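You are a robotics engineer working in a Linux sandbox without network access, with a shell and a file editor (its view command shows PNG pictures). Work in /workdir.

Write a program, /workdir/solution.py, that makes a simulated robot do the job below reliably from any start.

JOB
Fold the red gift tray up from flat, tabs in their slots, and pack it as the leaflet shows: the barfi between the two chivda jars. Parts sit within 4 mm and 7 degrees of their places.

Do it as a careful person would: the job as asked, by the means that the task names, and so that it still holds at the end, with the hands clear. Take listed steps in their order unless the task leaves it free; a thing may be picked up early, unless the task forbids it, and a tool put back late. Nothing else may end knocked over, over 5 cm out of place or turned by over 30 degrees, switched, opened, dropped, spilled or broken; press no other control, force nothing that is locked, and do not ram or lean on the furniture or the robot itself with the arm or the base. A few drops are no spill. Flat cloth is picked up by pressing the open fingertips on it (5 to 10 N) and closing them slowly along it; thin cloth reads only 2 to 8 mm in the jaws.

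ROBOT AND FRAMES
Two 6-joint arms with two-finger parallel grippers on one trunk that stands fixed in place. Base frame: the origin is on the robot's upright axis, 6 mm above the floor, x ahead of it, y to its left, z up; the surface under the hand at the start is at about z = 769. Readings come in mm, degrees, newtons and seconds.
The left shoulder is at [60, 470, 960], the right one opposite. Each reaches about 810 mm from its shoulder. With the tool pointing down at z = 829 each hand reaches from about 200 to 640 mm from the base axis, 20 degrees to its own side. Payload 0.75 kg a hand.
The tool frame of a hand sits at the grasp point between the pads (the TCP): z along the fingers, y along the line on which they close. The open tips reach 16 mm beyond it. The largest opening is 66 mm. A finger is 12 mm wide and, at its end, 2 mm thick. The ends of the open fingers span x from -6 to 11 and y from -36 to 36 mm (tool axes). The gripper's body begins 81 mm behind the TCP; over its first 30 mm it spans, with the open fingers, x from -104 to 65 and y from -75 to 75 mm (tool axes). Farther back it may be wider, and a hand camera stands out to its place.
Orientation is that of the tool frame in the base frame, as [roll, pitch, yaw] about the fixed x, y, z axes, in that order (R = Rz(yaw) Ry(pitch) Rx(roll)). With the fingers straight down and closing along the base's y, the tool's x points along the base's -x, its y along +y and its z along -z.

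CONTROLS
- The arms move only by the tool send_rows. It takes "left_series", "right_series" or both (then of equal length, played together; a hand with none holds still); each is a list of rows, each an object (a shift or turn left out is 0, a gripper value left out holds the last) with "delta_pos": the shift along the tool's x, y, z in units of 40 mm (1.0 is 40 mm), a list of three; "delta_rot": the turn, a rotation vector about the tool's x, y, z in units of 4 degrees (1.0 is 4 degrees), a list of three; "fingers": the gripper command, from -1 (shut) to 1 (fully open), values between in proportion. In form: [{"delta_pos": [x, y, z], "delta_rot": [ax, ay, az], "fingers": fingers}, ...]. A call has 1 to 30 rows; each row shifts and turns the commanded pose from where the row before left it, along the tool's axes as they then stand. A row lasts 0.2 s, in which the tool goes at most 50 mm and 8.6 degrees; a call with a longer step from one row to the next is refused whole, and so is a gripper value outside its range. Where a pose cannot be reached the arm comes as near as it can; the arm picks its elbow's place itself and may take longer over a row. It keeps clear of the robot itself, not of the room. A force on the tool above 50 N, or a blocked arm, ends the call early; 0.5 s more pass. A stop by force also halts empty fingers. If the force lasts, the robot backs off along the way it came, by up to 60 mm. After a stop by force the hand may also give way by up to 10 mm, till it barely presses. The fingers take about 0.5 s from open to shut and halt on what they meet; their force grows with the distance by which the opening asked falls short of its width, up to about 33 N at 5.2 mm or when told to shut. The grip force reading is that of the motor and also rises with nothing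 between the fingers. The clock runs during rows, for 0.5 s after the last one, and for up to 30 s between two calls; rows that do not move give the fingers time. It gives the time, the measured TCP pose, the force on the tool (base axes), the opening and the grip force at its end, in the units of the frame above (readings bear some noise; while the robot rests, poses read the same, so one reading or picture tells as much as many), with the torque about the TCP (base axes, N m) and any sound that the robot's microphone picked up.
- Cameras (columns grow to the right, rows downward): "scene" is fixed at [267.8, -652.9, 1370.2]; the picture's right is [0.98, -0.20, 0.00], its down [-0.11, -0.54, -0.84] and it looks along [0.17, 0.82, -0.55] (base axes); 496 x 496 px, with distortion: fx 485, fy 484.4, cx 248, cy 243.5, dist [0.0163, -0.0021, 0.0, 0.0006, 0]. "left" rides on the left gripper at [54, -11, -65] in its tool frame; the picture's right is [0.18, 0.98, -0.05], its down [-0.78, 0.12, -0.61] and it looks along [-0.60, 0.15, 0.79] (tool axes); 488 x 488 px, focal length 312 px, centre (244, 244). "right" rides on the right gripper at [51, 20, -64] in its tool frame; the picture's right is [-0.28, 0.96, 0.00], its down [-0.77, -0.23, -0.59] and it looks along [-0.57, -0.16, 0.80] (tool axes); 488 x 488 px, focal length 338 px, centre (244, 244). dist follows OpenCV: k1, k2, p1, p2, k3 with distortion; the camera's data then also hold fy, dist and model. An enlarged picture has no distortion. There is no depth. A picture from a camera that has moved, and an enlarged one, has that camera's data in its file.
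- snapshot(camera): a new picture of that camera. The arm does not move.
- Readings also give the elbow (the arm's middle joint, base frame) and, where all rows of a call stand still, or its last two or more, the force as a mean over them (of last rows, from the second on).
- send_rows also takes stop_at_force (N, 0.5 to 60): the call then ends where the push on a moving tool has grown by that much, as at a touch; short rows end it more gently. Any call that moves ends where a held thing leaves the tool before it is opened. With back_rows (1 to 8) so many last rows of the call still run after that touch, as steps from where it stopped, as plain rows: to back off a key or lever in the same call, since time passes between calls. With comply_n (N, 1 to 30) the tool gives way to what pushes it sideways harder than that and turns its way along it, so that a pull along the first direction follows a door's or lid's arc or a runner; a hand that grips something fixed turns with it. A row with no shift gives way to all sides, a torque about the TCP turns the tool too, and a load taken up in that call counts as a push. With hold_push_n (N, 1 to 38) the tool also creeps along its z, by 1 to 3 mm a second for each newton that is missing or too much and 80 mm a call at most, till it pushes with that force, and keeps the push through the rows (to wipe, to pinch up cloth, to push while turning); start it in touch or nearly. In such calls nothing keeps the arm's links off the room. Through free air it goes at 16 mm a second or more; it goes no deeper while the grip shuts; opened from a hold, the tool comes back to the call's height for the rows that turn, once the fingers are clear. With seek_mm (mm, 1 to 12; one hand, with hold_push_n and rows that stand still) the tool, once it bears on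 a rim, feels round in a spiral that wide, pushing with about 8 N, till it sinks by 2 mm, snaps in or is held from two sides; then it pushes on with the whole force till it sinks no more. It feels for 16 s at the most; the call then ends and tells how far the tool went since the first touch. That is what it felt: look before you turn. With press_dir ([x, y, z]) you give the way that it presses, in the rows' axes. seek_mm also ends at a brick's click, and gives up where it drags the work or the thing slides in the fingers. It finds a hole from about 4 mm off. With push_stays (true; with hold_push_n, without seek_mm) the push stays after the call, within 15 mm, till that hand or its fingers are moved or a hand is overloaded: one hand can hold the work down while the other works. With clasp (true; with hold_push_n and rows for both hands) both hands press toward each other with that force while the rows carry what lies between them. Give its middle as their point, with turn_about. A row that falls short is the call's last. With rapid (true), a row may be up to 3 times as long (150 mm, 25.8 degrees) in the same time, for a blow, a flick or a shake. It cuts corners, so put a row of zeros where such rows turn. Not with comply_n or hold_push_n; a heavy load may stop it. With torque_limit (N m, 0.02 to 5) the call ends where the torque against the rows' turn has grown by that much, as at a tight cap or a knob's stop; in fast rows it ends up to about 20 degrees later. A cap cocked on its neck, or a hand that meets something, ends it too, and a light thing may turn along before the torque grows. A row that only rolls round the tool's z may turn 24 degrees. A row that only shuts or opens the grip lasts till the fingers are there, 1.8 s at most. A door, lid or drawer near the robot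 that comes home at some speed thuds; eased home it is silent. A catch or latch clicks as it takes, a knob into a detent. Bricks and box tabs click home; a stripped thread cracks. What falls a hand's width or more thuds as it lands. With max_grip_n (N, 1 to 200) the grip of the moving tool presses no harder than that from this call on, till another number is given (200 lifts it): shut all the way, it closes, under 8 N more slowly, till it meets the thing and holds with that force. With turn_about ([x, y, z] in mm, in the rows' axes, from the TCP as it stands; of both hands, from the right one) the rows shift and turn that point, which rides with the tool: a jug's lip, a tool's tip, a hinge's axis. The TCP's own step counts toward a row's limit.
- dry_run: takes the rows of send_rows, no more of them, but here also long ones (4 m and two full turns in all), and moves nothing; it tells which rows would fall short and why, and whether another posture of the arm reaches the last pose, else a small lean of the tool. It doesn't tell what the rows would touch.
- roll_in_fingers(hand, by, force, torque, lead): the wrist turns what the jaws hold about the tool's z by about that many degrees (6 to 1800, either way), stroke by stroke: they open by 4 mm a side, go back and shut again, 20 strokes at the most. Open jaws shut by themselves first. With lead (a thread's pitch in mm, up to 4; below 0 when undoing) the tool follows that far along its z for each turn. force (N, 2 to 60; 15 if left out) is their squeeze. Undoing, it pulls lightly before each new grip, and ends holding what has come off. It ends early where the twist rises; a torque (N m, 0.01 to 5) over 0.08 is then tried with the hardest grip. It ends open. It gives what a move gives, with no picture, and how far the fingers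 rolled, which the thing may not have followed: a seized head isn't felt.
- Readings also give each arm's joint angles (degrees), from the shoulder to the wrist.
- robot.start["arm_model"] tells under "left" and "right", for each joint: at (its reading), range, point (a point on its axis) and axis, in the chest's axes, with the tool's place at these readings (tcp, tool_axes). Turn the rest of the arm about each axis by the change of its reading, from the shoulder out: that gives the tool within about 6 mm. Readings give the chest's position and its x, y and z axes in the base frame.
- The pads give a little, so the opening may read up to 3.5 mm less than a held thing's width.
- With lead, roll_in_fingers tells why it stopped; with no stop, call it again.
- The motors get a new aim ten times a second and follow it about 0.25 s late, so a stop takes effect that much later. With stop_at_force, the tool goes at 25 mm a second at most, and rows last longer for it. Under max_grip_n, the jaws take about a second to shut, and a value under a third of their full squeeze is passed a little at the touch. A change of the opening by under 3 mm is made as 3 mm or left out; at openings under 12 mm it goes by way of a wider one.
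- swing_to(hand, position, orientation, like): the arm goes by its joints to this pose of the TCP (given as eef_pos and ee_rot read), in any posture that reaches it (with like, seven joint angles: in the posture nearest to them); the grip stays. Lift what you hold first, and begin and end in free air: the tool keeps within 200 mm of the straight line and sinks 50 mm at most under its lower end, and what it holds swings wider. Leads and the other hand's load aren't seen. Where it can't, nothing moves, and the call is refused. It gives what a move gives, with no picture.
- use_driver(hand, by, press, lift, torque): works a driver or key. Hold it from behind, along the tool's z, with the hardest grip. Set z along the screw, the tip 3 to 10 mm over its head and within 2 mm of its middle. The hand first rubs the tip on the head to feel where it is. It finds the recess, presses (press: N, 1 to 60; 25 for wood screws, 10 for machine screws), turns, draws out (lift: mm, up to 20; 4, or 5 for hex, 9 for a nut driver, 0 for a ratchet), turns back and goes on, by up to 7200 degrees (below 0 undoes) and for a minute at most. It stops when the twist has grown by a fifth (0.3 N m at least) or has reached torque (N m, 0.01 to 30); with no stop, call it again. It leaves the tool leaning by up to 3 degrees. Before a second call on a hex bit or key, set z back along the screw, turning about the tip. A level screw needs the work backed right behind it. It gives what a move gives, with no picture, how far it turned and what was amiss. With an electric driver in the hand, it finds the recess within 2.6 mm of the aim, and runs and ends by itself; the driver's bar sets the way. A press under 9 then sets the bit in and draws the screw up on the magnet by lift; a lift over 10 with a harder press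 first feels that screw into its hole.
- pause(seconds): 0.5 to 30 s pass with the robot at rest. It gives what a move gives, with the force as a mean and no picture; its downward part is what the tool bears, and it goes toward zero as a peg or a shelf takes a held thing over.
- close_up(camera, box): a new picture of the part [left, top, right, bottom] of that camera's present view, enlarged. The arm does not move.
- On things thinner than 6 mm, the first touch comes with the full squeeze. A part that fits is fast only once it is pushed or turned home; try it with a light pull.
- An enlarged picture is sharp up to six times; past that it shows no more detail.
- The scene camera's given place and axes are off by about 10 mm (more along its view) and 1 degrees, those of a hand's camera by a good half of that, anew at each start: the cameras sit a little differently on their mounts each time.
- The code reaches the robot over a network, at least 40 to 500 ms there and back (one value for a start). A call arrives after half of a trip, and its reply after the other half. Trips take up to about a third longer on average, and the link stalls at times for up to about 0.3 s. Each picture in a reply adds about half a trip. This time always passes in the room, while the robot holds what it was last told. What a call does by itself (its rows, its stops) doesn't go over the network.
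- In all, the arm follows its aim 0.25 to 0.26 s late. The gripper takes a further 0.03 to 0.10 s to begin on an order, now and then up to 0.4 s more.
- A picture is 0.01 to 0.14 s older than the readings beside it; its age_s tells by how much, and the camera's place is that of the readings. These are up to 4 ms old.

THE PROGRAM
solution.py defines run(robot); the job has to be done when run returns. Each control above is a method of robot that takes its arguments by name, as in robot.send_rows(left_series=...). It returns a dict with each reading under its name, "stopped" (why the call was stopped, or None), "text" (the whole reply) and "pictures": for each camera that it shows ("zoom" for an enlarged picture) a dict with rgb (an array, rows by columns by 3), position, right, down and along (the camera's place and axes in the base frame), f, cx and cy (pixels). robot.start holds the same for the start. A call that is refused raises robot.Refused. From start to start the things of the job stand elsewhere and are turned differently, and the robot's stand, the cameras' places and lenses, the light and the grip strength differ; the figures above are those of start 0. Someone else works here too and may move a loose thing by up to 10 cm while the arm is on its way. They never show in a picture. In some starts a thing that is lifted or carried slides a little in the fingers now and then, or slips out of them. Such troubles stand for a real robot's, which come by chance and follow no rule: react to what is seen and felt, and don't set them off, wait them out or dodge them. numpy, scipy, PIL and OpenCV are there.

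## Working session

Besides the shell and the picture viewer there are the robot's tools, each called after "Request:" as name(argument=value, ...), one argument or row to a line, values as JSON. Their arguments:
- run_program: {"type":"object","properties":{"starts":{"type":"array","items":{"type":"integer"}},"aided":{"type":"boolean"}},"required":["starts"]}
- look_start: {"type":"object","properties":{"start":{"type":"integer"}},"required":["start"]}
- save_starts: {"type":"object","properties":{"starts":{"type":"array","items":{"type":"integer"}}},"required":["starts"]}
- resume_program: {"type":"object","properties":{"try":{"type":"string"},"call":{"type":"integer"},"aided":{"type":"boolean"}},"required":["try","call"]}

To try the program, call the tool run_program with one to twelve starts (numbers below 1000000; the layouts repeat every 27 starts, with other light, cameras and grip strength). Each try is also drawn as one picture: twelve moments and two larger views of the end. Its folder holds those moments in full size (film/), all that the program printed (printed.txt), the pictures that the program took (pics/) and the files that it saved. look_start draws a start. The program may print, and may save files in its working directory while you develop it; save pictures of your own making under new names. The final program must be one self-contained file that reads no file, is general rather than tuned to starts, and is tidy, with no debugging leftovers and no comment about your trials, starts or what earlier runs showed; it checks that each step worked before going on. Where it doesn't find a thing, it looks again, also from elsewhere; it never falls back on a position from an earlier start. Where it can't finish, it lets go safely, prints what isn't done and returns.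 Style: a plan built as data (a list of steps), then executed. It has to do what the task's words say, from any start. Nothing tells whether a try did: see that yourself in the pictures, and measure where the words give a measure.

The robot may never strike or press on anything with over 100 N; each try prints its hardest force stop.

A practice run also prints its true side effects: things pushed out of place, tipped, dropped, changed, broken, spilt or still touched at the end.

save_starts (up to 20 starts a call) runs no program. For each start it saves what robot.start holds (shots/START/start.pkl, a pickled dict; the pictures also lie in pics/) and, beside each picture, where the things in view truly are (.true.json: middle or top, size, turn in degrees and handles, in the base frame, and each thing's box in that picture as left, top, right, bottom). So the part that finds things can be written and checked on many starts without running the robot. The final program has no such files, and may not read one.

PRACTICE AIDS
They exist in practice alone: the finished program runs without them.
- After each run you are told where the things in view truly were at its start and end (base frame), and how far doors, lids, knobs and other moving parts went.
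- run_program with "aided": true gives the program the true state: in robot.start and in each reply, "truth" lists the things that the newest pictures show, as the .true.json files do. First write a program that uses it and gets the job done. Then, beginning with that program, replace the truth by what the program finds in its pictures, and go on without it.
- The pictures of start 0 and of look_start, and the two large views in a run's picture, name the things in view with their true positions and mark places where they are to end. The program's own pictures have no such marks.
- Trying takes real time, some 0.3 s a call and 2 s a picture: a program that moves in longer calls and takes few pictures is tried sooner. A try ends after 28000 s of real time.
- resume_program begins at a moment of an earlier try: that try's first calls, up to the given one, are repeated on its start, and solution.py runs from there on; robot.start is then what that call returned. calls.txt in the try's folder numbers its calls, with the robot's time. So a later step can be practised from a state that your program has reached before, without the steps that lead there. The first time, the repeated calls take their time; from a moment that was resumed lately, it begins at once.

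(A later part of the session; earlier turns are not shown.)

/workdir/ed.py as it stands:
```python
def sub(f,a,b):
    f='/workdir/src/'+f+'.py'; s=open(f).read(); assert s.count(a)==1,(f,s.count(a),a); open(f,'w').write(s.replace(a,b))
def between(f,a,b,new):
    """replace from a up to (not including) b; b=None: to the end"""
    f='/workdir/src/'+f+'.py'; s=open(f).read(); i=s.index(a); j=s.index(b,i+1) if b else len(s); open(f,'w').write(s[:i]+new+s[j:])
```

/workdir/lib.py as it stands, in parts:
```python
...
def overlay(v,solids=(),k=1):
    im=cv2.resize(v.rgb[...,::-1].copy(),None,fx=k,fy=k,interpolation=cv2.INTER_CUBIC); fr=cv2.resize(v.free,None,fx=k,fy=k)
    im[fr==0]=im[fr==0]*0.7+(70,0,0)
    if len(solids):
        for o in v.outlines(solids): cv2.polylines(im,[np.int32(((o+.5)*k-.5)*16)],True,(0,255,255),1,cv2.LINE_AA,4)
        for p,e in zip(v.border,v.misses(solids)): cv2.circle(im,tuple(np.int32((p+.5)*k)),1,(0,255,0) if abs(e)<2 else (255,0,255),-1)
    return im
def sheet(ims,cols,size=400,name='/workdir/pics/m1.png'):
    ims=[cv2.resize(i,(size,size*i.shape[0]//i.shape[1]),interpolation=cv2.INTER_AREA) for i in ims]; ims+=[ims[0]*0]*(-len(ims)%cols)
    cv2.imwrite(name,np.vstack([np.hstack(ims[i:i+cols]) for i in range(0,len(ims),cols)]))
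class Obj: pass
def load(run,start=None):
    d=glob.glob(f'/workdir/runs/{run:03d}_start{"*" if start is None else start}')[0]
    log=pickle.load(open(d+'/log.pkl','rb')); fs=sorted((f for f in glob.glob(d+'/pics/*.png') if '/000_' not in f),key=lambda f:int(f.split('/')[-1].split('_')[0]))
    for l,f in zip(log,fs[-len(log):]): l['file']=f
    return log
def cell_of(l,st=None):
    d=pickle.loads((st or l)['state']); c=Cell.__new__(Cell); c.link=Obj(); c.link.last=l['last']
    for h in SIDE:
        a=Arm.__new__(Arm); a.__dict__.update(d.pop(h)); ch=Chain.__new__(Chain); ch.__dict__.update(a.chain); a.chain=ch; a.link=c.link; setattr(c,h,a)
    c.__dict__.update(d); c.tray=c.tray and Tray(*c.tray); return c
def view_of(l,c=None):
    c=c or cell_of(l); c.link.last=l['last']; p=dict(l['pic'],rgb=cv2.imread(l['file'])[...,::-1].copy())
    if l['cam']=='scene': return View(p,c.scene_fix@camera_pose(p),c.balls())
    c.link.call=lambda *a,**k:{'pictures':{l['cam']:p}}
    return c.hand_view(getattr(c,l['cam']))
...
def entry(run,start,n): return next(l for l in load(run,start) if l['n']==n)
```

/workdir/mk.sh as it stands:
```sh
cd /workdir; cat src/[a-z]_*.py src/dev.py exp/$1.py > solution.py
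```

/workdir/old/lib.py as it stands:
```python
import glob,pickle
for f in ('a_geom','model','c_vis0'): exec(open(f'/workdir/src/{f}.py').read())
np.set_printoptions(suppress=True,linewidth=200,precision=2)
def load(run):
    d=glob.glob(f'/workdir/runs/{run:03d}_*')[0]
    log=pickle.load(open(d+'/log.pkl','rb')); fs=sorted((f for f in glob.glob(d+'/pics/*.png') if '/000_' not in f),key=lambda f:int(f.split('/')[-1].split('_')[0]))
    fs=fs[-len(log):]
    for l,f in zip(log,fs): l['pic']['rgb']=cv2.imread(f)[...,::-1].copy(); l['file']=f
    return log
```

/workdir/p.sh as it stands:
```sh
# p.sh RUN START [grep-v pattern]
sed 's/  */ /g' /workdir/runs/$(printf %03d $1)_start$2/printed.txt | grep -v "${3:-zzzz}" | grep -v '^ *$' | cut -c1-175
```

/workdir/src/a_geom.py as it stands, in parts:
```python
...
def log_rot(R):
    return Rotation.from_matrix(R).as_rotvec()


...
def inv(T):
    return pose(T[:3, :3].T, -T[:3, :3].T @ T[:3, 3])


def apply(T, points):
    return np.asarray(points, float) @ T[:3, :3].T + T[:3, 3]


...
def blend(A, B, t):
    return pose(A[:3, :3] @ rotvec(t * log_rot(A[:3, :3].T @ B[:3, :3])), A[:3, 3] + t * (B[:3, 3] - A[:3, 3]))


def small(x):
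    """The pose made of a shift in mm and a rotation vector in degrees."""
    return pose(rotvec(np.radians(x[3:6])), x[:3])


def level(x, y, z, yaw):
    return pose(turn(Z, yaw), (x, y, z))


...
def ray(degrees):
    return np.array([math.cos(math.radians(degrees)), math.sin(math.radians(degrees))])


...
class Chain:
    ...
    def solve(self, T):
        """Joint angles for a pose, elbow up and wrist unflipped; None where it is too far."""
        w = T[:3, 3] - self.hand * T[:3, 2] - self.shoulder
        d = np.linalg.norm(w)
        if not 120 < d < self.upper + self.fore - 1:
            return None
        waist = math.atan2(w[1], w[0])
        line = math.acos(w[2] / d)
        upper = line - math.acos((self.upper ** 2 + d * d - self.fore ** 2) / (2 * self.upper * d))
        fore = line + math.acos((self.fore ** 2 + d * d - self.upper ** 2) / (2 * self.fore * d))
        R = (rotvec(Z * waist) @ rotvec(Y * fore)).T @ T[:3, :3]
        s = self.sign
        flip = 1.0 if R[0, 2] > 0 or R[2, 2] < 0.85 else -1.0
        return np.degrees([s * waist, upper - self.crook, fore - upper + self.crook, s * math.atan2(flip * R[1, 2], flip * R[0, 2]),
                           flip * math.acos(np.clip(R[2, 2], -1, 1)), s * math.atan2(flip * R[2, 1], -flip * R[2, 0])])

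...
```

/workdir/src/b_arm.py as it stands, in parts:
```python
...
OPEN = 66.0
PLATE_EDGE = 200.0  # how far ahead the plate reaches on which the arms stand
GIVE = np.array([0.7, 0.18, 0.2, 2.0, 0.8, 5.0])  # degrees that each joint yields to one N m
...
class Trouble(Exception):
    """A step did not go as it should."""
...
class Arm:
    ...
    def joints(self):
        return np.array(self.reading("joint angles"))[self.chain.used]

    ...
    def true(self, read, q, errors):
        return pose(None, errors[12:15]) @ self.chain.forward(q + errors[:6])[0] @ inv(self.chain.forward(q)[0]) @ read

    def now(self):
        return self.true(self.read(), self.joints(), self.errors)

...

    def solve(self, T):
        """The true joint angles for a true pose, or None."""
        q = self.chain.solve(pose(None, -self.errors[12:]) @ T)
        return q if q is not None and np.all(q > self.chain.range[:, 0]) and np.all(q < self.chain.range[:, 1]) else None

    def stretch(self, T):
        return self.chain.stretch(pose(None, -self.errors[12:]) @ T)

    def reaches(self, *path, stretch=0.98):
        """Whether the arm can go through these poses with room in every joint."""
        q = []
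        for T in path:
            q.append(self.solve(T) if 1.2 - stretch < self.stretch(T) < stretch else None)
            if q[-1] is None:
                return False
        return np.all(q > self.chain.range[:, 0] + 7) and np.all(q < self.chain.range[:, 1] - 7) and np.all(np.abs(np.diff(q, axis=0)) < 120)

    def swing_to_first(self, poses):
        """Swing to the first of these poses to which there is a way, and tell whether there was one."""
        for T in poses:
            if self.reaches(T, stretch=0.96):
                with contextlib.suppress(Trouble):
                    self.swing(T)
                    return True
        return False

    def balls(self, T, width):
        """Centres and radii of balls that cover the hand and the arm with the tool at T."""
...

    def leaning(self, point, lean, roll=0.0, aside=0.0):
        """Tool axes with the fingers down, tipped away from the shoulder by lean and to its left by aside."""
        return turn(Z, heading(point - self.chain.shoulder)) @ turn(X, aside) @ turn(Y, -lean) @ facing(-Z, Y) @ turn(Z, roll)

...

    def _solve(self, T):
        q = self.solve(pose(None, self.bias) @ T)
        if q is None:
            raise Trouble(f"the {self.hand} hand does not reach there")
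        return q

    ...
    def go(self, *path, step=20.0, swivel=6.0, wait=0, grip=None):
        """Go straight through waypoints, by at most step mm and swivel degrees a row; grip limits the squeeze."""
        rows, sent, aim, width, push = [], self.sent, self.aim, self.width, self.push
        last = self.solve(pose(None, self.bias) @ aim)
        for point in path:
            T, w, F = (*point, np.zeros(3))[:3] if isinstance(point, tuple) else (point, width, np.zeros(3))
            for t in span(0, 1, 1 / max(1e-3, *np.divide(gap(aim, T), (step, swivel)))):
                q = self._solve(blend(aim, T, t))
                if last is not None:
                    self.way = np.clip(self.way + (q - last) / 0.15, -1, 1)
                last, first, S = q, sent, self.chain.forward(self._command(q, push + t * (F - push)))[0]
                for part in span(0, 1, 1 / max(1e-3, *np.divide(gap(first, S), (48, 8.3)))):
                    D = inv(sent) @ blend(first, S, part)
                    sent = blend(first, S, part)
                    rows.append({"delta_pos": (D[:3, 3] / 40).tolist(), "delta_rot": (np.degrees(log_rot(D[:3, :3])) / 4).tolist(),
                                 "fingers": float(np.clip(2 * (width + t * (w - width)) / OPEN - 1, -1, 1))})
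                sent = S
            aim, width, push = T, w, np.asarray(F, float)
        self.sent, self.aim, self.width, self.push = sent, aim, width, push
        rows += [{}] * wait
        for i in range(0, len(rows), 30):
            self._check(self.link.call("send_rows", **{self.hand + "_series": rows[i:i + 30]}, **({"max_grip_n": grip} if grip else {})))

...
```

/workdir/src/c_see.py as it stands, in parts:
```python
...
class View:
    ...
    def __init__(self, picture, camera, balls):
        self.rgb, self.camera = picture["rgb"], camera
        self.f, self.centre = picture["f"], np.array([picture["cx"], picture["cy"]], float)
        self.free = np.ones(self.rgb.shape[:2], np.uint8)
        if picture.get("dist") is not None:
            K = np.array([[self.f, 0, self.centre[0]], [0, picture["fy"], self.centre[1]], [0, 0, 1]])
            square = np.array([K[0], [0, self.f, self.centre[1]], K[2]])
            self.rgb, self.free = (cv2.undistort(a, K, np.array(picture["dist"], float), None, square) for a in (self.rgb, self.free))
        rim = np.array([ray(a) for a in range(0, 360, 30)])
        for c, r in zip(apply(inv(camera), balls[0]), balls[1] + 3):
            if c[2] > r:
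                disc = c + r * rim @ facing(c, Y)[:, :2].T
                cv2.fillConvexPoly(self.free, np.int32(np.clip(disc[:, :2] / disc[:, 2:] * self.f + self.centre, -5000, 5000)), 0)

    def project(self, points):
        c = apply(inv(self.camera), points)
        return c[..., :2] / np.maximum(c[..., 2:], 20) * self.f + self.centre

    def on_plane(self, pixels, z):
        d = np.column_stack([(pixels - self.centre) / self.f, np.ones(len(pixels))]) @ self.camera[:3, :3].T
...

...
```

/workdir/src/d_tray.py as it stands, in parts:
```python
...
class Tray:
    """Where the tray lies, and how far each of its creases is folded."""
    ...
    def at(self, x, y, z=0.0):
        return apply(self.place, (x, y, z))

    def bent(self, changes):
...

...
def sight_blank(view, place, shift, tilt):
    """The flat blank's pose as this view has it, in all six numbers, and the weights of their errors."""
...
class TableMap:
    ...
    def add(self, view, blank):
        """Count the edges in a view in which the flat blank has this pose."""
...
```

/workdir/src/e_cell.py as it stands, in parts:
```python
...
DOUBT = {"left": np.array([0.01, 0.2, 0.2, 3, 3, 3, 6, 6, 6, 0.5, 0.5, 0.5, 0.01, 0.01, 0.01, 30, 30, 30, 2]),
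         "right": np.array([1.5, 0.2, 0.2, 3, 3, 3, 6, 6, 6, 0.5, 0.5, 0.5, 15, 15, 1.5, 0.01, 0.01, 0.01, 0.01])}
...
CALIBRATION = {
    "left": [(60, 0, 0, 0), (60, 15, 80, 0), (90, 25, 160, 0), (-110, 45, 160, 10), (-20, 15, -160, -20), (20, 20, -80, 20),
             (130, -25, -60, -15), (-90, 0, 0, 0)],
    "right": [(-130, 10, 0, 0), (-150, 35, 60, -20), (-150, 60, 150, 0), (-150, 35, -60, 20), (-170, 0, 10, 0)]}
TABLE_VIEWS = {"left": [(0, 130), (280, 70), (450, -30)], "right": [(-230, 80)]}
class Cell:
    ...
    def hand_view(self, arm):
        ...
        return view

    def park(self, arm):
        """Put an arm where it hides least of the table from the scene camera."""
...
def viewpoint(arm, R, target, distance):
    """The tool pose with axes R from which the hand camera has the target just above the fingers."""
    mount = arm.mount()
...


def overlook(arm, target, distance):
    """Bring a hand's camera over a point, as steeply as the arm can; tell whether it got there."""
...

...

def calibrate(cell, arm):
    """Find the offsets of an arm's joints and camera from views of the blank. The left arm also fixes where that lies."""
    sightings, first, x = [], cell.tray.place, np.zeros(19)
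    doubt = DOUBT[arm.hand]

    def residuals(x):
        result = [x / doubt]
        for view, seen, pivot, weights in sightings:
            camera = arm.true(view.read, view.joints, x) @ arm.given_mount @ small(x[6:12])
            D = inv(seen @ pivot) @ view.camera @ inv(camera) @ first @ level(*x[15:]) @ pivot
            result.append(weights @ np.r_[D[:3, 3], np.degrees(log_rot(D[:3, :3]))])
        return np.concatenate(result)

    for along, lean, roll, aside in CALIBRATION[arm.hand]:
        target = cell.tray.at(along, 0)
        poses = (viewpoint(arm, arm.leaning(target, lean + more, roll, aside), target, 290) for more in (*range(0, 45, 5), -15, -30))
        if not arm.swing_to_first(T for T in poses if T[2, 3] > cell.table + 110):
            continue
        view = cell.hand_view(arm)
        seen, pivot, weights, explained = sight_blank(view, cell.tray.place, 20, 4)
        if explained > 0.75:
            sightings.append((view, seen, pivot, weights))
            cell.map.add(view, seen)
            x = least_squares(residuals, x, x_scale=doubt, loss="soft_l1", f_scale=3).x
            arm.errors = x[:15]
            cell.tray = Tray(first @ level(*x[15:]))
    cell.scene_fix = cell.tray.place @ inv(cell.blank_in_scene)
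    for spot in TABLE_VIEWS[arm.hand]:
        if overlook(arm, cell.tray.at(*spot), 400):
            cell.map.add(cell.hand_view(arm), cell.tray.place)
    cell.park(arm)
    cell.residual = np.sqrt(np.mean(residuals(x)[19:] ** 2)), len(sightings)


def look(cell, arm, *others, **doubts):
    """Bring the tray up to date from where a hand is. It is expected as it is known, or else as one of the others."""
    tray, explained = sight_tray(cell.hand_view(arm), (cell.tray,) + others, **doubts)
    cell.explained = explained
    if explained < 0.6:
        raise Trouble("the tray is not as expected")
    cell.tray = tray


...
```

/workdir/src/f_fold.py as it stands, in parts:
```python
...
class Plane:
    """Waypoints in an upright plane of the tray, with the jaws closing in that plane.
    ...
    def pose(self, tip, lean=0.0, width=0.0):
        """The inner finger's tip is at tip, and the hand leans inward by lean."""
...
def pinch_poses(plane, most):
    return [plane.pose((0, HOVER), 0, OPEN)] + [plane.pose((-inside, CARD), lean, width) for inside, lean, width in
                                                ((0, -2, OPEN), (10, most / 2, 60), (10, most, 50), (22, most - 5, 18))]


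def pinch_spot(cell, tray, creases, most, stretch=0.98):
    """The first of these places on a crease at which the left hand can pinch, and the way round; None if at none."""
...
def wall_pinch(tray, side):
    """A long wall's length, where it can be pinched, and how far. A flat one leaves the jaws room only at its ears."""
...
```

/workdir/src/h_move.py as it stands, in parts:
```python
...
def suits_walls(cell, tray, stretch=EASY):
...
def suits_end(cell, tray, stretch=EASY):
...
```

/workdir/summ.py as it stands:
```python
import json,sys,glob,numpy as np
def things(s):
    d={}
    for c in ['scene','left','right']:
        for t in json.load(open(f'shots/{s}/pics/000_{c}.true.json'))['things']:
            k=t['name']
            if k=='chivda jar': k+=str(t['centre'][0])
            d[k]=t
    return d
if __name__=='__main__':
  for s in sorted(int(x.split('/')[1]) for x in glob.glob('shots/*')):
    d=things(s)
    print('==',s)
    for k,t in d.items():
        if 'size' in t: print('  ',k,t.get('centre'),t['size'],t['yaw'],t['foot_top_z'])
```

View /workdir/pics/m1.png

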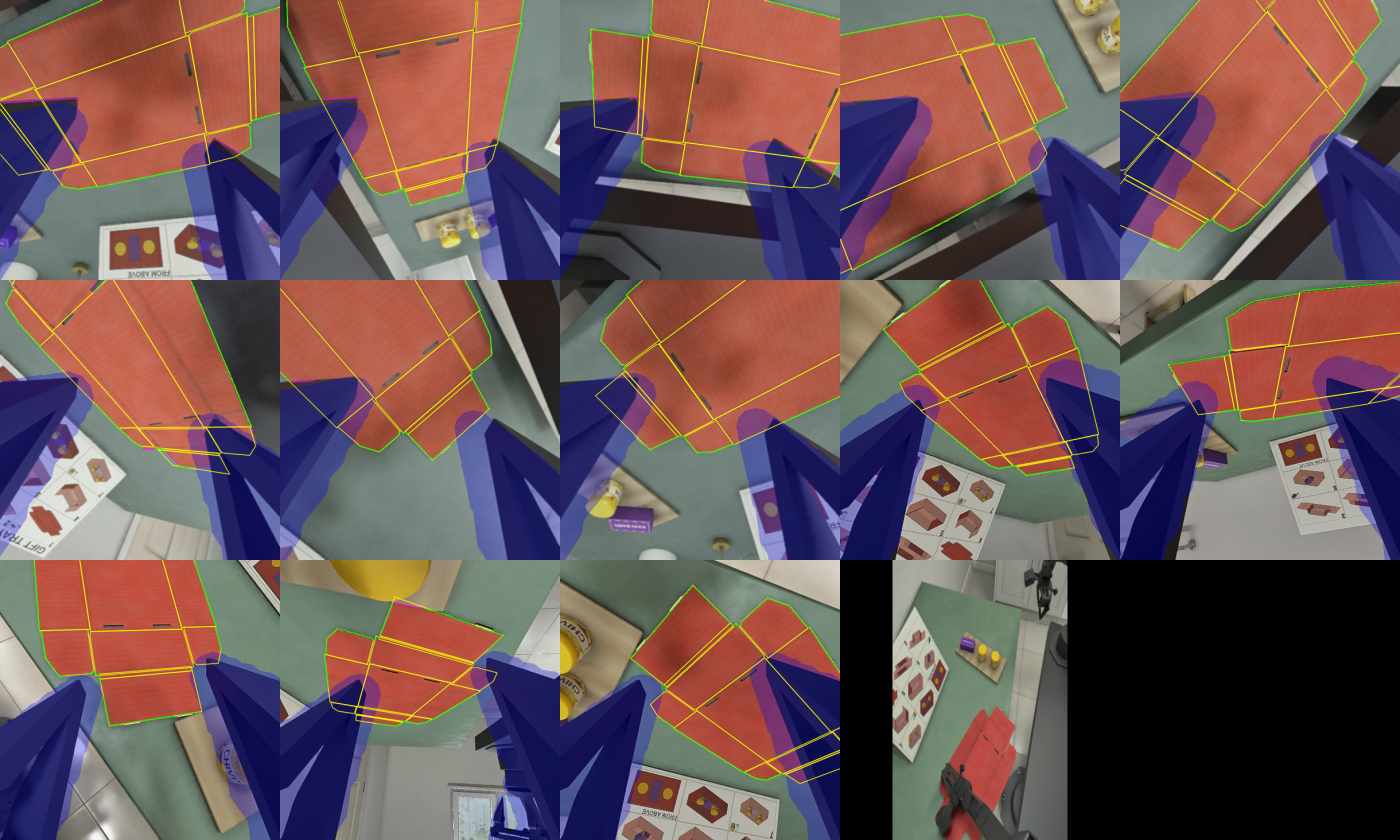

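```bash
cd /workdir; python3 - <<'E'
from lib import *
c=cell_of(entry(40,2,51)); cr,f=pinch_spot(c,c.tray,*wall_pinch(c.tray,-1)[1:])
for k in (0,20,25,30,35,40,50): print(k,c.left.solve(Plane(c.tray,*cr,f).pose((-3,3),k,60)))
E
python3 - <<'E'
from ed import *
sub('a_geom','''    def solve(self, T):
        """Joint angles for a pose, elbow up and wrist unflipped; None where it is too far."""''','''    def solve(self, T, near=None):
        """Joint angles for a pose, elbow up, with the wrist flipped as near as can be to other angles; None if it is too far."""''')
sub('a_geom','''        flip = 1.0 if R[0, 2] > 0 or R[2, 2] < 0.85 else -1.0
''','''        flip = 1.0 if R[:2, 2] @ ray(0 if near is None else s * near[3]) > 0 or (near is None and R[2, 2] < 0.85) else -1.0
''')
between('b_arm','    def solve(self, T):','    def stretch','''    def solve(self, T, near=None):
        """The true joint angles for a true pose, or None."""
        q = self.chain.solve(pose(None, -self.errors[12:]) @ T, near)
        return q if q is not None and np.all(q > self.chain.range[:, 0]) and np.all(q < self.chain.range[:, 1]) else None

''')
between('b_arm','    def reaches(','    def swing_to_first','''    def reaches(self, *path, stretch=0.98):
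        """Whether the arm can go through these poses with room in every joint, and without its wrist coming straight."""
        room, last = 6 + (0.98 - stretch) * 100, None
        for T in path:
            q = self.solve(T, last) if 1.2 - stretch < self.stretch(T) < stretch else None
            if q is None or np.any(q < self.chain.range[:, 0] + room) or np.any(q > self.chain.range[:, 1] - room):
                return False
            if last is not None:
                bends = np.linalg.norm(np.linspace(last[4] * ray(last[3]), q[4] * ray(q[3]), 6), axis=1)
                if bends.min() < room + 3 or abs(q[5] - last[5]) > 150 or q[4] * last[4] < 0:
                    return False
            last = q
        return True

''')
sub('b_arm','''    def _solve(self, T):
        q = self.solve(pose(None, self.bias) @ T)''','''    def _solve(self, T, near=None):
        q = self.solve(pose(None, self.bias) @ T, near)''')
sub('b_arm','''        last = self.solve(pose(None, self.bias) @ aim)
''','''        last = self.solve(pose(None, self.bias) @ aim, self.joints())
''')
sub('b_arm','q = self._solve(blend(aim, T, t))','q = self._solve(blend(aim, T, t), self.joints() if last is None else last)')
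sub('b_arm','PLATE_EDGE = 200.0  # how far ahead the plate reaches on which the arms stand','PLATE_EDGE, PLATE_TOP = 205.0, 835.0  # bounds of the plate on which the arms stand')
sub('c_see','balls[1] + 3):','balls[1] + 5):')
sub('c_see','''        rim = np.array([ray(a)''','''        self.free &= (self.on_plane(np.indices(self.free.shape).reshape(2, -1).T[:, ::-1], PLATE_TOP)[:, 0] > PLATE_EDGE).reshape(self.free.shape)
        rim = np.array([ray(a)''')
sub('f_fold','((0, -2, OPEN), (10, most / 2, 60), (10, most, 50), (22, most - 5, 18))]','((0, -2, OPEN), (10, 0.4 * most, 60), (10, 0.7 * most, 60), (10, most, 50), (22, most - 5, 18))]')
between('e_cell','def calibrate(cell, arm):','def look(','''def calibrate(cell, arm):
    """Find the offsets of an arm's joints and camera from views of the blank. The left arm also fixes where that lies."""
    sightings, first, x = [], cell.tray.place, np.zeros(19)
    doubt = DOUBT[arm.hand]

    def misfit(x, view, seen, pivot, weights):
        camera = arm.true(view.read, view.joints, x) @ arm.given_mount @ small(x[6:12])
        D = inv(seen @ pivot) @ view.camera @ inv(camera) @ first @ level(*x[15:]) @ pivot
        return weights @ np.r_[D[:3, 3], np.degrees(log_rot(D[:3, :3]))]

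    def fitted(sightings):
        return least_squares(lambda x: np.concatenate([x / doubt] + [misfit(x, *s) for s in sightings]), x, x_scale=doubt)

    for along, lean, roll, aside in CALIBRATION[arm.hand]:
        target = cell.tray.at(along, 0)
        poses = (viewpoint(arm, arm.leaning(target, lean + more, roll, aside), target, 290) for more in (*range(0, 45, 5), -15, -30))
        if not arm.swing_to_first(T for T in poses if arm.lowest(T) > cell.table + 85):
            continue
        view = cell.hand_view(arm)
        seen, pivot, weights, explained = sight_blank(view, cell.tray.place, 20, 4)
        if explained > 0.7:
            sightings.append((view, seen, pivot, weights))
            if fitted(sightings).cost > 15 + 3 * len(sightings):
                sightings = min((sightings[:i] + sightings[i + 1:] for i in range(len(sightings))), key=lambda rest: fitted(rest).cost)
            x = fitted(sightings).x
            arm.errors, cell.tray = x[:15], Tray(first @ level(*x[15:]))
    cell.residual = fitted(sightings).cost, len(sightings)
    if len(sightings) < len(CALIBRATION[arm.hand]) - 3:
        raise Trouble("the views of the flat tray do not agree")
    cell.scene_fix = cell.tray.place @ inv(cell.blank_in_scene)
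    for view, seen, *_ in sightings:
        cell.map.add(view, seen)
    for spot in TABLE_VIEWS[arm.hand]:
        if overlook(arm, cell.tray.at(*spot), 400):
            cell.map.add(cell.hand_view(arm), cell.tray.place)
    cell.park(arm)


''')
sub('b_arm','    def leaning(self','''    def lowest(self, T):
        centres, radii = self.balls(T, OPEN)
        return (centres[:, 2] - radii)[centres[:, 0] > PLATE_EDGE].min(initial=T[2, 3])

    def leaning(self''')
E
sh mk.sh e6; python3 - <<'E'
from lib import *
c=cell_of(load(38,2)[-1])
c.map=Obj(); c.map.room=lambda p,o=0:np.ones(3)*99
for y in range(420,60,-30): print(y,*[''.join('#' if suits_walls(c,Tray(level(x,y,z,h))) else '.' for x in range(300,540,15)) for z,h in((808,71),(730,90),(780,115))],'|',*[''.join('#' if suits_end(c,Tray(level(x,y,z,h)).bent({9:e})) else '.' for x in range(280,520,20)) for z,h,e in((808,70,0),(808,90,0),(730,70,0),(730,90,0),(730,90,90))])
E
```

```text
0 [21.91 39.4  75.73 -0.   64.87 94.43]
20 [22.68 27.12 98.8  -3.17 34.2  97.51]
25 [ 22.91  24.94 103.83  -5.16  26.43  99.56]
30 [ 23.16  23.15 108.58  -8.93  18.6  103.4 ]
35 [ 23.42  21.81 113.05 -18.42  10.83 112.98]
40 [ 23.69  20.94 117.22 -63.24   4.47 157.93]
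50 [ 24.25  20.8  124.53  19.17 -15.98  75.89]
420 ###########..... ................ ##########...... | ............ ............ ............ ............ ............
390 ###########..... ############.... ##########.##### | ............ ............ ............ ............ ............
360 ###............. ############.... ################ | ............ ............ ............ ............ ............
330 ######.......... ###########..... ################ | ####........ ###......... ............ ............ ............
300 #########....... #########....... ################ | #######..... ######...... ##.......... ............ ............
270 ########........ ########........ ################ | ########.... ########.... ######...... .##......... ............
240 ######.......... #######......... ################ | ########.... #########... ########.... ######...... ............
210 ####............ #####........... ################ | #######..... ##########.. ########.... #######..... ............
180 #............... ##########...... ###############. | #######..... ##########.. ########.... #########... ###.........
150 ................ #########....... ###############. | ######...... #########... #######..... ##########.. ######......
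120 ####............ ########........ ##############.. | #####....... #########... ######...... ##########.. ########....
90 ####............ #######......... #############... | #####....... ########.... ######...... #########... #########...
```

Request:
run_program(
  starts=[2,16],
  aided=true,
)

```text
start 2: the program ran to its end; ended at 424 s after 223 calls; force stops 0; side effects: gift right side is still touched; picture: runs/041_start2/film.png
truly, at the start (base frame, mm): gift tray middle [487.0, 83.0, 810.0], turned -110.0 degrees; barfi pack middle [656.0, -256.0, 835.0], turned 7.0 degrees; chivda jar middle [461.0, -238.0, 844.0], turned -94.0 degrees; chivda jar middle [546.0, -239.0, 844.0], turned -97.0 degrees; gift tray right front ear middle [348.0, -12.0, 810.0], turned to 0.0 degrees (shut 90.0, open 0.0); gift tray front wall middle [392.0, 117.0, 810.0], turned to 0.0 degrees (shut 90.0, open 0.0); gift tray right outer wall middle [440.0, -49.0, 810.0], turned to 0.0 degrees (shut 90.0, open 0.0); gift tray right wall top middle [428.0, -82.0, 810.0], turned to 0.0 degrees (shut 90.0, open 0.0); gift tray right inner wall middle [417.0, -114.0, 810.0], turned to 0.0 degrees (shut 90.0, open 0.0); snack board middle [562.0, -249.0, 813.0], turned -99.0 degrees; gift tray left front ear middle [439.0, 244.0, 810.0], turned to 0.0 degrees (shut 90.0, open 0.0); gift tray right back ear middle [535.0, -79.0, 810.0], turned to 0.0 degrees (shut 90.0, open 0.0); gift tray back wall middle [582.0, 49.0, 810.0], turned to 0.0 degrees (shut 90.0, open 0.0); gift tray left outer wall middle [534.0, 215.0, 810.0], turned to 0.0 degrees (shut 90.0, open 0.0); gift tray left wall top middle [546.0, 248.0, 810.0], turned to 0.0 degrees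 (shut 90.0, open 0.0); gift tray left back ear middle [626.0, 178.0, 810.0], turned to 0.0 degrees (shut 90.0, open 0.0)
truly, at the end (base frame, mm): gift tray middle [406.0, 250.0, 810.0], turned -112.0 degrees; barfi pack middle [656.0, -256.0, 835.0], turned 7.0 degrees; chivda jar middle [461.0, -238.0, 844.0], turned -94.0 degrees; chivda jar middle [546.0, -239.0, 844.0], turned -97.0 degrees; gift tray right outer wall middle [352.0, 121.0, 810.0], turned to 0.2 degrees (shut 90.0, open 0.0); gift tray right wall top middle [339.0, 89.0, 810.0], turned to 0.5 degrees (shut 90.0, open 0.0); gift tray right inner wall middle [326.0, 57.0, 810.0], turned to -0.1 degrees (shut 90.0, open 0.0); gift tray right back ear middle [425.0, 95.0, 839.0], turned to -5.8 degrees (shut 90.0, open 0.0); gift tray right front ear middle [280.0, 155.0, 838.0], turned to -9.1 degrees (shut 90.0, open 0.0); gift tray back wall middle [474.0, 222.0, 841.0], turned to 80.0 degrees (shut 90.0, open 0.0); gift tray front wall middle [336.0, 279.0, 841.0], turned to 78.4 degrees (shut 90.0, open 0.0); gift tray left back ear middle [491.0, 339.0, 845.0], turned to 72.8 degrees (shut 90.0, open 0.0); gift tray left front ear middle [389.0, 404.0, 841.0], turned to 2.7 degrees (shut 90.0, open 0.0); gift tray left outer wall middle [459.0, 380.0, 810.0], turned to -1.0 degrees (shut 90.0, open 0.0); gift tray left wall top middle [472.0, 412.0, 810.0], turned to 11.2 degrees (shut 90.0, open 0.0); gift tray left inner wall middle [484.0, 440.0, 826.0], turned to 18.5 degrees (shut 90.0, open 0.0)
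truly, parts that move: gift tray right front ear turns from 90 (shut) to 0 (open) degrees: 0 at the start, -20.5 to 1.4 on the way, -9.1 at the end; gift tray front wall turns from 90 (shut) to 0 (open) degrees: 0 at the start, 0 to 144.5 on the way, 78.4 at the end; gift tray right outer wall turns from 90 (shut) to 0 (open) degrees: 0 at the start, 0 to 3.1 on the way, 0.2 at the end; gift tray right wall top turns from 90 (shut) to 0 (open) degrees: 0 at the start, 0 to 0.5 on the way, 0.5 at the end; gift tray right inner wall turns from 90 (shut) to 0 (open) degrees: 0 at the start, -0.1 to 0 on the way, -0.1 at the end; gift tray left front ear turns from 90 (shut) to 0 (open) degrees: 0 at the start, -20.5 to 6.4 on the way, 2.7 at the end; gift tray right back ear turns from 90 (shut) to 0 (open) degrees: 0 at the start, -18.7 to 8.5 on the way, -5.8 at the end; gift tray back wall turns from 90 (shut) to 0 (open) degrees: 0 at the start, 0 to 143.6 on the way, 80 at the end

start 16: the program ran to its end; ended at 120 s after 75 calls; force stops 0; side effects: none; picture: runs/041_start16/film.png
truly, at the start (base frame, mm): gift tray middle [325.0, 264.0, 731.0], turned -87.0 degrees; barfi pack middle [534.0, -114.0, 755.0], turned -124.0 degrees; chivda jar middle [362.0, -111.0, 765.0], turned 133.0 degrees; chivda jar middle [442.0, -100.0, 765.0], turned 131.0 degrees; gift tray right outer wall middle [333.0, 125.0, 731.0], turned to 0.0 degrees (shut 90.0, open 0.0); gift tray right wall top middle [335.0, 90.0, 731.0], turned to 0.0 degrees (shut 90.0, open 0.0); snack board middle [443.0, -111.0, 735.0], turned -85.0 degrees; gift tray right front ear middle [234.0, 123.0, 731.0], turned to 0.0 degrees (shut 90.0, open 0.0); gift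 tray right inner wall middle [337.0, 55.0, 731.0], turned to 0.0 degrees (shut 90.0, open 0.0); gift tray right back ear middle [432.0, 134.0, 731.0], turned to 0.0 degrees (shut 90.0, open 0.0); gift tray front wall middle [224.0, 258.0, 731.0], turned to 0.0 degrees (shut 90.0, open 0.0); gift tray back wall middle [425.0, 270.0, 731.0], turned to 0.0 degrees (shut 90.0, open 0.0); gift tray left outer wall middle [317.0, 404.0, 731.0], turned to 0.0 degrees (shut 90.0, open 0.0); gift tray left front ear middle [218.0, 394.0, 731.0], turned to 0.0 degrees (shut 90.0, open 0.0); gift tray left back ear middle [416.0, 406.0, 731.0], turned to 0.0 degrees (shut 90.0, open 0.0); gift tray left wall top middle [315.0, 439.0, 731.0], turned to 0.0 degrees (shut 90.0, open 0.0)
truly, at the end (base frame, mm): gift tray middle [319.0, 263.0, 731.0], turned -85.0 degrees; barfi pack middle [534.0, -114.0, 755.0], turned -124.0 degrees; chivda jar middle [362.0, -111.0, 765.0], turned 133.0 degrees; chivda jar middle [442.0, -100.0, 765.0], turned 131.0 degrees; gift tray left front ear middle [208.0, 390.0, 731.0], turned to 0.0 degrees (shut 90.0, open 0.0); gift tray left outer wall middle [307.0, 402.0, 731.0], turned to 0.0 degrees (shut 90.0, open 0.0); gift tray front wall middle [218.0, 254.0, 731.0], turned to 0.0 degrees (shut 90.0, open 0.0); gift tray left wall top middle [304.0, 437.0, 731.0], turned to -0.0 degrees (shut 90.0, open 0.0); gift tray left inner wall middle [301.0, 471.0, 731.0], turned to -0.0 degrees (shut 90.0, open 0.0); gift tray left back ear middle [394.0, 405.0, 756.0], turned to -0.0 degrees (shut 90.0, open 0.0); gift tray back wall middle [406.0, 270.0, 757.0], turned to 54.5 degrees (shut 90.0, open 0.0); gift tray right front ear middle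 [231.0, 119.0, 732.0], turned to 1.1 degrees (shut 90.0, open 0.0); gift tray right outer wall middle [330.0, 123.0, 731.0], turned to 0.0 degrees (shut 90.0, open 0.0); gift tray right back ear middle [415.0, 134.0, 756.0], turned to 1.2 degrees (shut 90.0, open 0.0); gift tray right wall top middle [333.0, 88.0, 731.0], turned to 0.0 degrees (shut 90.0, open 0.0); gift tray right inner wall middle [336.0, 54.0, 731.0], turned to -0.0 degrees (shut 90.0, open 0.0)
truly, parts that move: gift tray right outer wall turns from 90 (shut) to 0 (open) degrees: 0 at the start, 0 to 1 on the way, 0 at the end; gift tray right wall top turns from 90 (shut) to 0 (open) degrees: 0 at the start, 0 to 0 on the way, 0 at the end; gift tray right front ear turns from 90 (shut) to 0 (open) degrees: 0 at the start, 0 to 1.3 on the way, 1.1 at the end; gift tray right inner wall turns from 90 (shut) to 0 (open) degrees: 0 at the start, 0 to 0 on the way, -0 at the end; gift tray right back ear turns from 90 (shut) to 0 (open) degrees: 0 at the start, 0 to 11.6 on the way, 1.2 at the end; gift tray front wall turns from 90 (shut) to 0 (open) degrees: 0 at the start, 0 to 0 on the way, 0 at the end; gift tray back wall turns from 90 (shut) to 0 (open) degrees: 0 at the start, 0 to 107.1 on the way, 54.5 at the end; gift tray left outer wall turns from 90 (shut) to 0 (open) degrees: 0 at the start, 0 to 0.1 on the way, 0 at the end
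```

```bash
cd /workdir; for s in 2 16; do sh p.sh 41 $s glance; done
```

```text
left 0.0 0.1 0.1 -2.2 1.1 -0.1 3.0 6.9 -2.6 -0.1 -0.5 -0.5 0.0 -0.0 0.0 (np.float64(10.945777795244977), 8)
right 1.5 0.0 0.0 -4.5 -1.6 -0.7 0.6 -1.3 -10.9 0.5 0.3 0.2 -4.3 9.0 -0.2 (np.float64(7.746958825836999), 4)
#40 t51 cal at 486 90 71 | 0 0 0 0 0 0 0 0 0 0 0 0 | ex 0.00 || err 0.0 0.0 0.0 0.0 | 0 0 0 0 0 0 0 0 0 0 0 0
DRAG
#60 t90 look l at 376 274 76 | 2 23 1 0 2 1 2 0 -2 -1 0 1 | ex 0.99 || err 0.4 -1.9 0.0 -0.5 | 0 20 0 0 1 1 0 0 0 0 0 0
#71 t111 look l at 368 273 78 | 1 30 2 0 1 0 3 0 -3 -1 0 1 | ex 0.99 || err -0.1 -0.5 0.0 -0.9 | 0 31 0 0 1 1 0 0 0 0 0 0
#82 t133 look l at 366 273 78 | -1 48 4 0 2 -2 3 0 -4 -1 0 1 | ex 0.99 || err -0.2 0.1 0.0 -0.5 | 0 51 0 0 1 1 0 0 0 0 0 0
#94 t158 look l at 361 275 78 | -1 75 4 0 2 -8 4 0 -4 -1 0 1 | ex 0.99 || err -0.6 -0.7 0.0 -0.5 | 0 76 0 -6 1 -6 0 0 0 0 0 0
#105 t179 look l at 366 275 79 | 21 75 0 0 3 -8 2 0 -4 -1 0 1 | ex 0.99 || err 1.3 0.1 0.0 -1.0 | 19 76 1 -6 1 -6 0 0 0 0 0 0
#116 t200 look l at 372 274 79 | 35 75 1 0 2 -7 2 0 -3 -1 0 1 | ex 0.99 || err 1.1 -1.0 0.0 -0.9 | 35 76 1 -5 1 -6 0 0 0 0 0 0
#127 t222 look l at 376 274 79 | 60 76 1 0 1 -6 1 0 -3 -1 0 1 | ex 0.99 || err 1.2 -1.5 0.0 -0.7 | 60 76 1 -5 1 -6 0 0 0 0 0 0
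#139 t248 look l at 379 272 79 | 75 70 -7 0 -7 -6 2 0 -3 -1 0 1 | ex 0.99 || err -0.0 -1.5 0.0 0.2 | 75 71 -7 -5 -7 -5 0 0 0 0 0 0
#151 t272 look l at 383 272 79 | 81 70 -8 0 -7 -6 3 0 -3 -1 0 1 | ex 0.98 || err -0.6 -1.0 0.0 -0.8 | 81 71 -8 -5 -8 -5 0 0 0 0 0 0
#163 t296 look l at 379 274 79 | 75 80 -8 0 -8 -6 2 0 -2 -1 0 1 | ex 0.98 || err 0.3 -1.9 0.0 -0.5 | 74 80 -8 -5 -8 -5 0 0 0 0 0 0
SLIDE
 #166 l slide tips 1.5 45.3 75.2 / 1.2 111.2 75.4 err 0.4 1.3 -0.7 F -1 -1 4 w 65.9 0.0
 #167 l slide tips 1.5 64.3 38.4 / 1.5 66.4 38.4 err 0.4 -3.5 0.4 F 1 3 1 w 2.1 19.9
 #168 l slide tips 3.0 52.7 40.6 / 3.3 54.6 40.6 err -0.6 -0.5 -0.4 F 2 8 1 w 1.9 33.0
 #169 l slide tips -0.7 47.8 38.0 / -0.5 87.7 37.8 err -0.6 -1.2 -0.1 F 0 -1 3 w 39.9 0.0
 #170 l rise tips 0.8 48.2 128.3 / 0.9 88.1 128.3 err 0.8 -0.9 0.3 F -1 1 -5 w 39.9 0.1
#183 t332 look l at 394 257 71 | 82 79 -8 0 -8 -6 -1 0 16 -1 0 2 | ex 0.99 || err 1.2 -1.5 0.0 -0.2 | 81 80 -8 -5 -8 -5 0 0 12 0 0 0
 #185 r hold_down tips -139.8 28.9 23.5 / -139.5 -31.2 23.9 err -1.2 -1.1 0.3 F -13 0 2 w 60.1 0.1
 #186 r hold_down tips -124.5 29.4 7.9 / -125.0 -30.7 8.0 err 2.2 -0.5 4.9 F -5 1 22 w 60.1 0.1
 #188 l fold_ear tips 139.8 122.5 99.1 / 139.8 122.5 99.1 err -0.2 0.5 -0.9 F -1 -1 4 w 0.0 25.6
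 #191 l fold_ear tips 69.7 100.1 129.8 / 69.7 100.1 129.8 err -0.3 0.0 -0.2 F -1 0 -4 w 0.0 25.8
#193 t360 look l at 406 256 67 | 82 79 76 0 -9 -6 -1 0 16 1 0 2 | ex 0.89 || err 1.7 -1.3 0.0 -0.7 | 81 80 2 -5 -9 -5 0 1 12 0 0 0
 #195 l fold_ear tips 142.6 -121.7 100.9 / 142.6 -121.7 100.9 err 2.5 0.4 0.9 F 0 -2 2 w 0.0 26.0
 #198 l fold_ear tips 69.4 -99.5 131.5 / 69.4 -99.5 131.5 err -0.6 0.5 1.5 F 1 0 -5 w 0.0 25.1
#200 t380 look l at 404 258 68 | 82 83 76 76 -9 -6 -1 0 15 3 0 2 | ex 0.89 || err 1.9 -0.9 0.0 -0.8 | 81 81 2 76 -9 -6 -1 1 13 0 0 0
 #202 l roll_end tips 254.8 0.0 13.6 / 254.8 0.0 13.6 err -0.2 0.0 -0.5 F 1 -1 4 w 0.0 26.0
 #203 l roll_end tips 232.2 0.3 2.1 / 232.2 0.3 2.1 err 1.3 0.4 -0.9 F 10 -11 -5 w 0.0 25.8
 #205 l roll_end tips 128.9 -0.3 113.7 / 163.1 -0.4 77.3 err -0.6 -0.3 0.7 F 8 -9 -2 w 50.0 0.0
 #208 l roll_end tips 61.9 1.6 35.8 / 109.8 1.8 36.8 err -0.7 1.7 -2.6 F 1 -2 3 w 47.9 0.0
 #210 l roll_end tips 91.3 4.0 21.3 / 91.3 4.0 21.3 err -0.7 3.8 -4.5 F -1 -1 3 w 0.0 25.9
 #212 l roll_end tips 103.9 4.6 13.6 / 103.9 4.6 13.6 err -1.5 4.4 -7.4 F 1 -1 4 w 0.0 25.6
 #213 l roll_end tips 103.8 6.0 13.0 / 103.8 6.0 13.0 err -1.7 5.7 -7.6 F 1 0 4 w 0.0 26.1
 #214 l roll_end tips 104.0 6.7 12.7 / 104.0 6.7 12.7 err -1.4 6.3 -7.5 F 1 -1 3 w 0.0 26.0
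 #215 l roll_end tips 103.2 7.3 12.4 / 103.2 7.3 12.4 err -2.4 6.9 -7.4 F 2 3 2 w 0.0 25.3
 #216 l roll_end tips 103.2 7.4 12.2 / 103.2 7.4 12.2 err -2.5 7.0 -7.2 F 1 8 2 w 0.0 25.9
 #217 l roll_end tips 89.2 4.4 7.1 / 121.7 4.5 22.2 err -0.4 4.2 -4.8 F 0 4 0 w 35.9 0.0
 #218 l roll_end tips 100.6 0.7 95.7 / 100.6 0.7 95.7 err -1.4 0.8 0.7 F 1 -3 -4 w 0.0 25.8
 #220 l roll_end tips 99.7 10.1 50.4 / 99.7 10.1 50.4 err -2.3 9.3 -16.7 F 1 -1 4 w 0.0 26.1
 #221 l roll_end tips 100.3 1.0 131.5 / 100.3 1.0 131.5 err -1.7 1.1 1.5 F 1 -1 -5 w 0.0 26.0
#223 t424 look l at 404 258 68 | 87 87 90 90 -9 -6 90 90 90 3 0 2 | ex 0.56 || err 1.9 -0.9 0.0 -0.8 | 78 80 3 73 -9 -6 -1 11 18 0 0 0
FAIL Trouble('the tray is not as expected') [('trial', 1266), ('end', 1263), ('roll_end', 1067), ('survey', 808), ('look', 1213), ('look', 800)]
left 0.0 -0.1 0.1 1.3 -1.3 -0.3 -3.5 4.5 -0.7 0.2 -0.0 0.0 -0.0 -0.0 -0.0 (np.float64(5.976399817123759), 7)
right -0.9 -0.1 -0.1 1.2 0.1 4.5 5.2 -3.1 0.3 0.1 0.3 0.3 -4.2 -0.9 -0.5 (np.float64(6.388212751752598), 4)
#40 t55 cal at 327 261 93 | 0 0 0 0 0 0 0 0 0 0 0 0 | ex 0.00 || err 0.0 0.0 -0.0 -0.0 | 0 0 0 0 0 0 0 0 0 0 0 0
#51 t75 look l at 324 260 95 | 1 20 -1 -1 2 3 -1 0 1 0 0 0 | ex 0.99 || err -0.4 -0.2 -0.0 -0.1 | 0 20 0 0 1 1 0 0 0 0 0 0
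#62 t95 look l at 322 260 95 | 1 31 -1 -1 1 3 -1 0 2 0 0 0 | ex 0.99 || err -0.4 -0.6 -0.0 -0.1 | 0 31 0 0 1 1 0 0 0 0 0 0
 STOPPED stopped in row 23 (left hand): the held thing left the tool; the commanded pose is now the measured one
#72 t116 look l at 321 259 94 | 2 54 -1 0 1 1 -1 0 2 0 0 0 | ex 0.99 || err -0.7 0.2 -0.0 -0.5 | 0 54 0 0 1 1 0 0 0 0 0 0
FAIL Trouble('the left hand was stopped: left hand out of reach, approached as far as the arm can') [('trial', 1266), ('walls', 1254), ('pinch_up', 915), ('_shown', 1217), ('g
```

```bash
cd /workdir; cat > v3.py <<'E'
"""v3.py run start n n ... : raw pictures (fK = film frame K)"""
from lib import *
r,s=map(int,sys.argv[1:3]); L={l['n']:l for l in load(r,s)}; F=sorted(glob.glob(f'runs/{r:03d}_start{s}/film/*'))
ns=sys.argv[3:] or [str(n) for n in L]
ims=[cv2.resize(cv2.imread(F[int(n[1:])] if n[0]=='f' else L[int(n)]['file']),(488,488)) for n in ns]
sheet(ims,min(len(ims),3 if len(ims)<7 else 4 if len(ims)<13 else 5),400 if len(ims)<7 else 320 if len(ims)<13 else 270); print(ns)
E
python3 v3.py 41 2 183 193 200 206 209 219; ls runs/041_start2/film; sed -n 915p solution.py;  tail -4 runs/041_start16/calls.txt; python3 - <<'E'
from lib import *
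c=cell_of(entry(41,16,74)); cr,f=pinch_spot(c,c.tray,*wall_pinch(c.tray,1)[1:]); print(cr,f,Plane(c.tray,*cr,f).pose((-3,3),0,66))
c=cell_of(entry(41,2,193)); print(inv(c.tray.place)@c.right.aim)
E
```

```text
['183', '193', '200', '206', '209', '219']
00_0s.png
01_25s.png
02_44s.png
03_73s.png
04_97s.png
05_115s.png
06_150s.png
07_181s.png
08_227s.png
09_288s.png
10_343s.png
11_424s.png
    arm.go(at((clear, up + 14), -2.2, OPEN), grip=10 if flat else 8)
72 116.0 s snapshot
73 118.6 s swing_to
74 118.7 s snapshot
75 119.9 s send_rows
(118, 69.0, 90) -1 [[ -0.08   1.     0.   213.66]
 [  1.     0.08   0.   366.58]
 [  0.     0.    -1.   748.47]
 [  0.     0.     0.     1.  ]]
[[   0.82   -0.      0.57 -138.63]
 [   0.     -1.     -0.      0.  ]
 [   0.57    0.     -0.82   14.39]
 [   0.      0.      0.      1.  ]]
```

View /workdir/pics/m1.png

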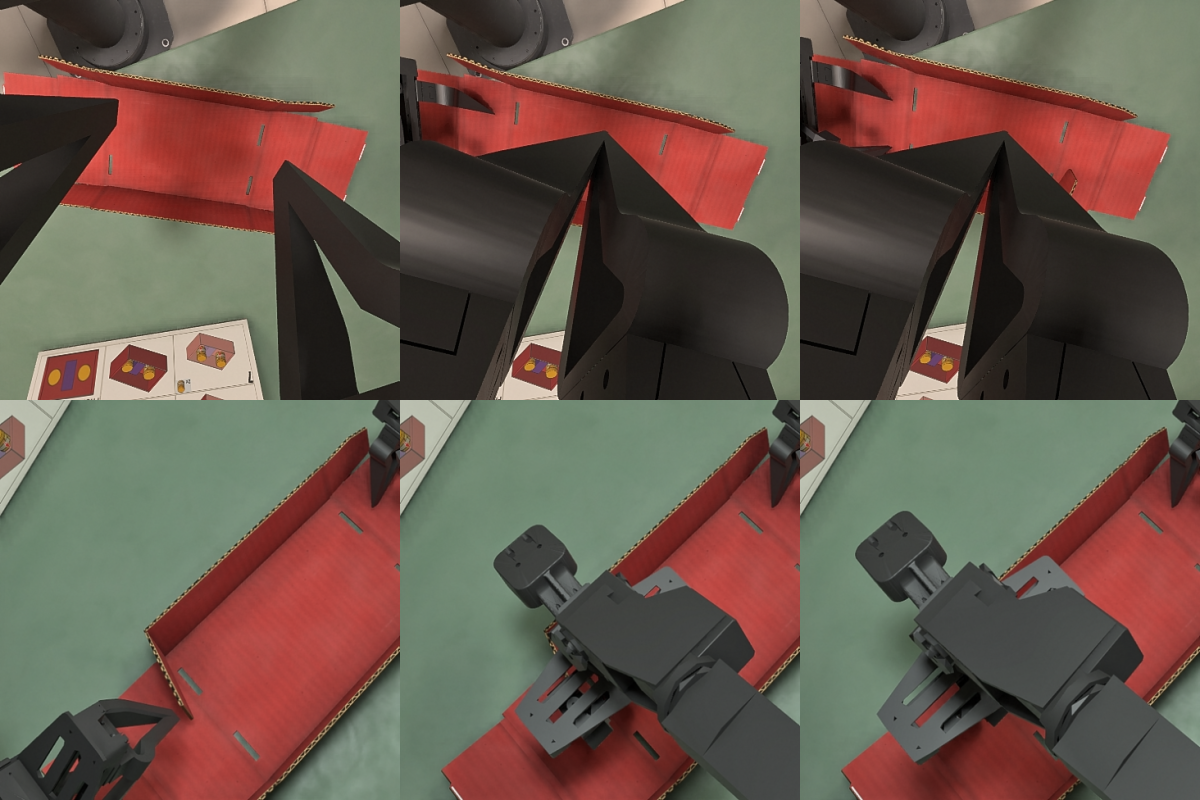

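```bash
cd /workdir; cat > t9.py <<'E'
from lib import *
ims=[]
for n in (209,219):
    l=entry(41,2,n); c=cell_of(l); v=view_of(l); im=overlay(v); T=c.left.now()
    for x in (-140,-120,-100,-80):
        for z in (-80,-110,-140): cv2.circle(im,tuple(np.int32(v.project(apply(T,(x,0,z))))),3,{-80:(0,255,255),-110:(0,255,0),-140:(255,255,255)}[z],-1)
    ims.append(im)
ims.append(cv2.resize(cv2.imread('runs/041_start2/film/11_424s.png'),ims[0].shape[1::-1]))
sheet(ims,3,480)
E
python3 t9.py
```

```text
(no output)
```

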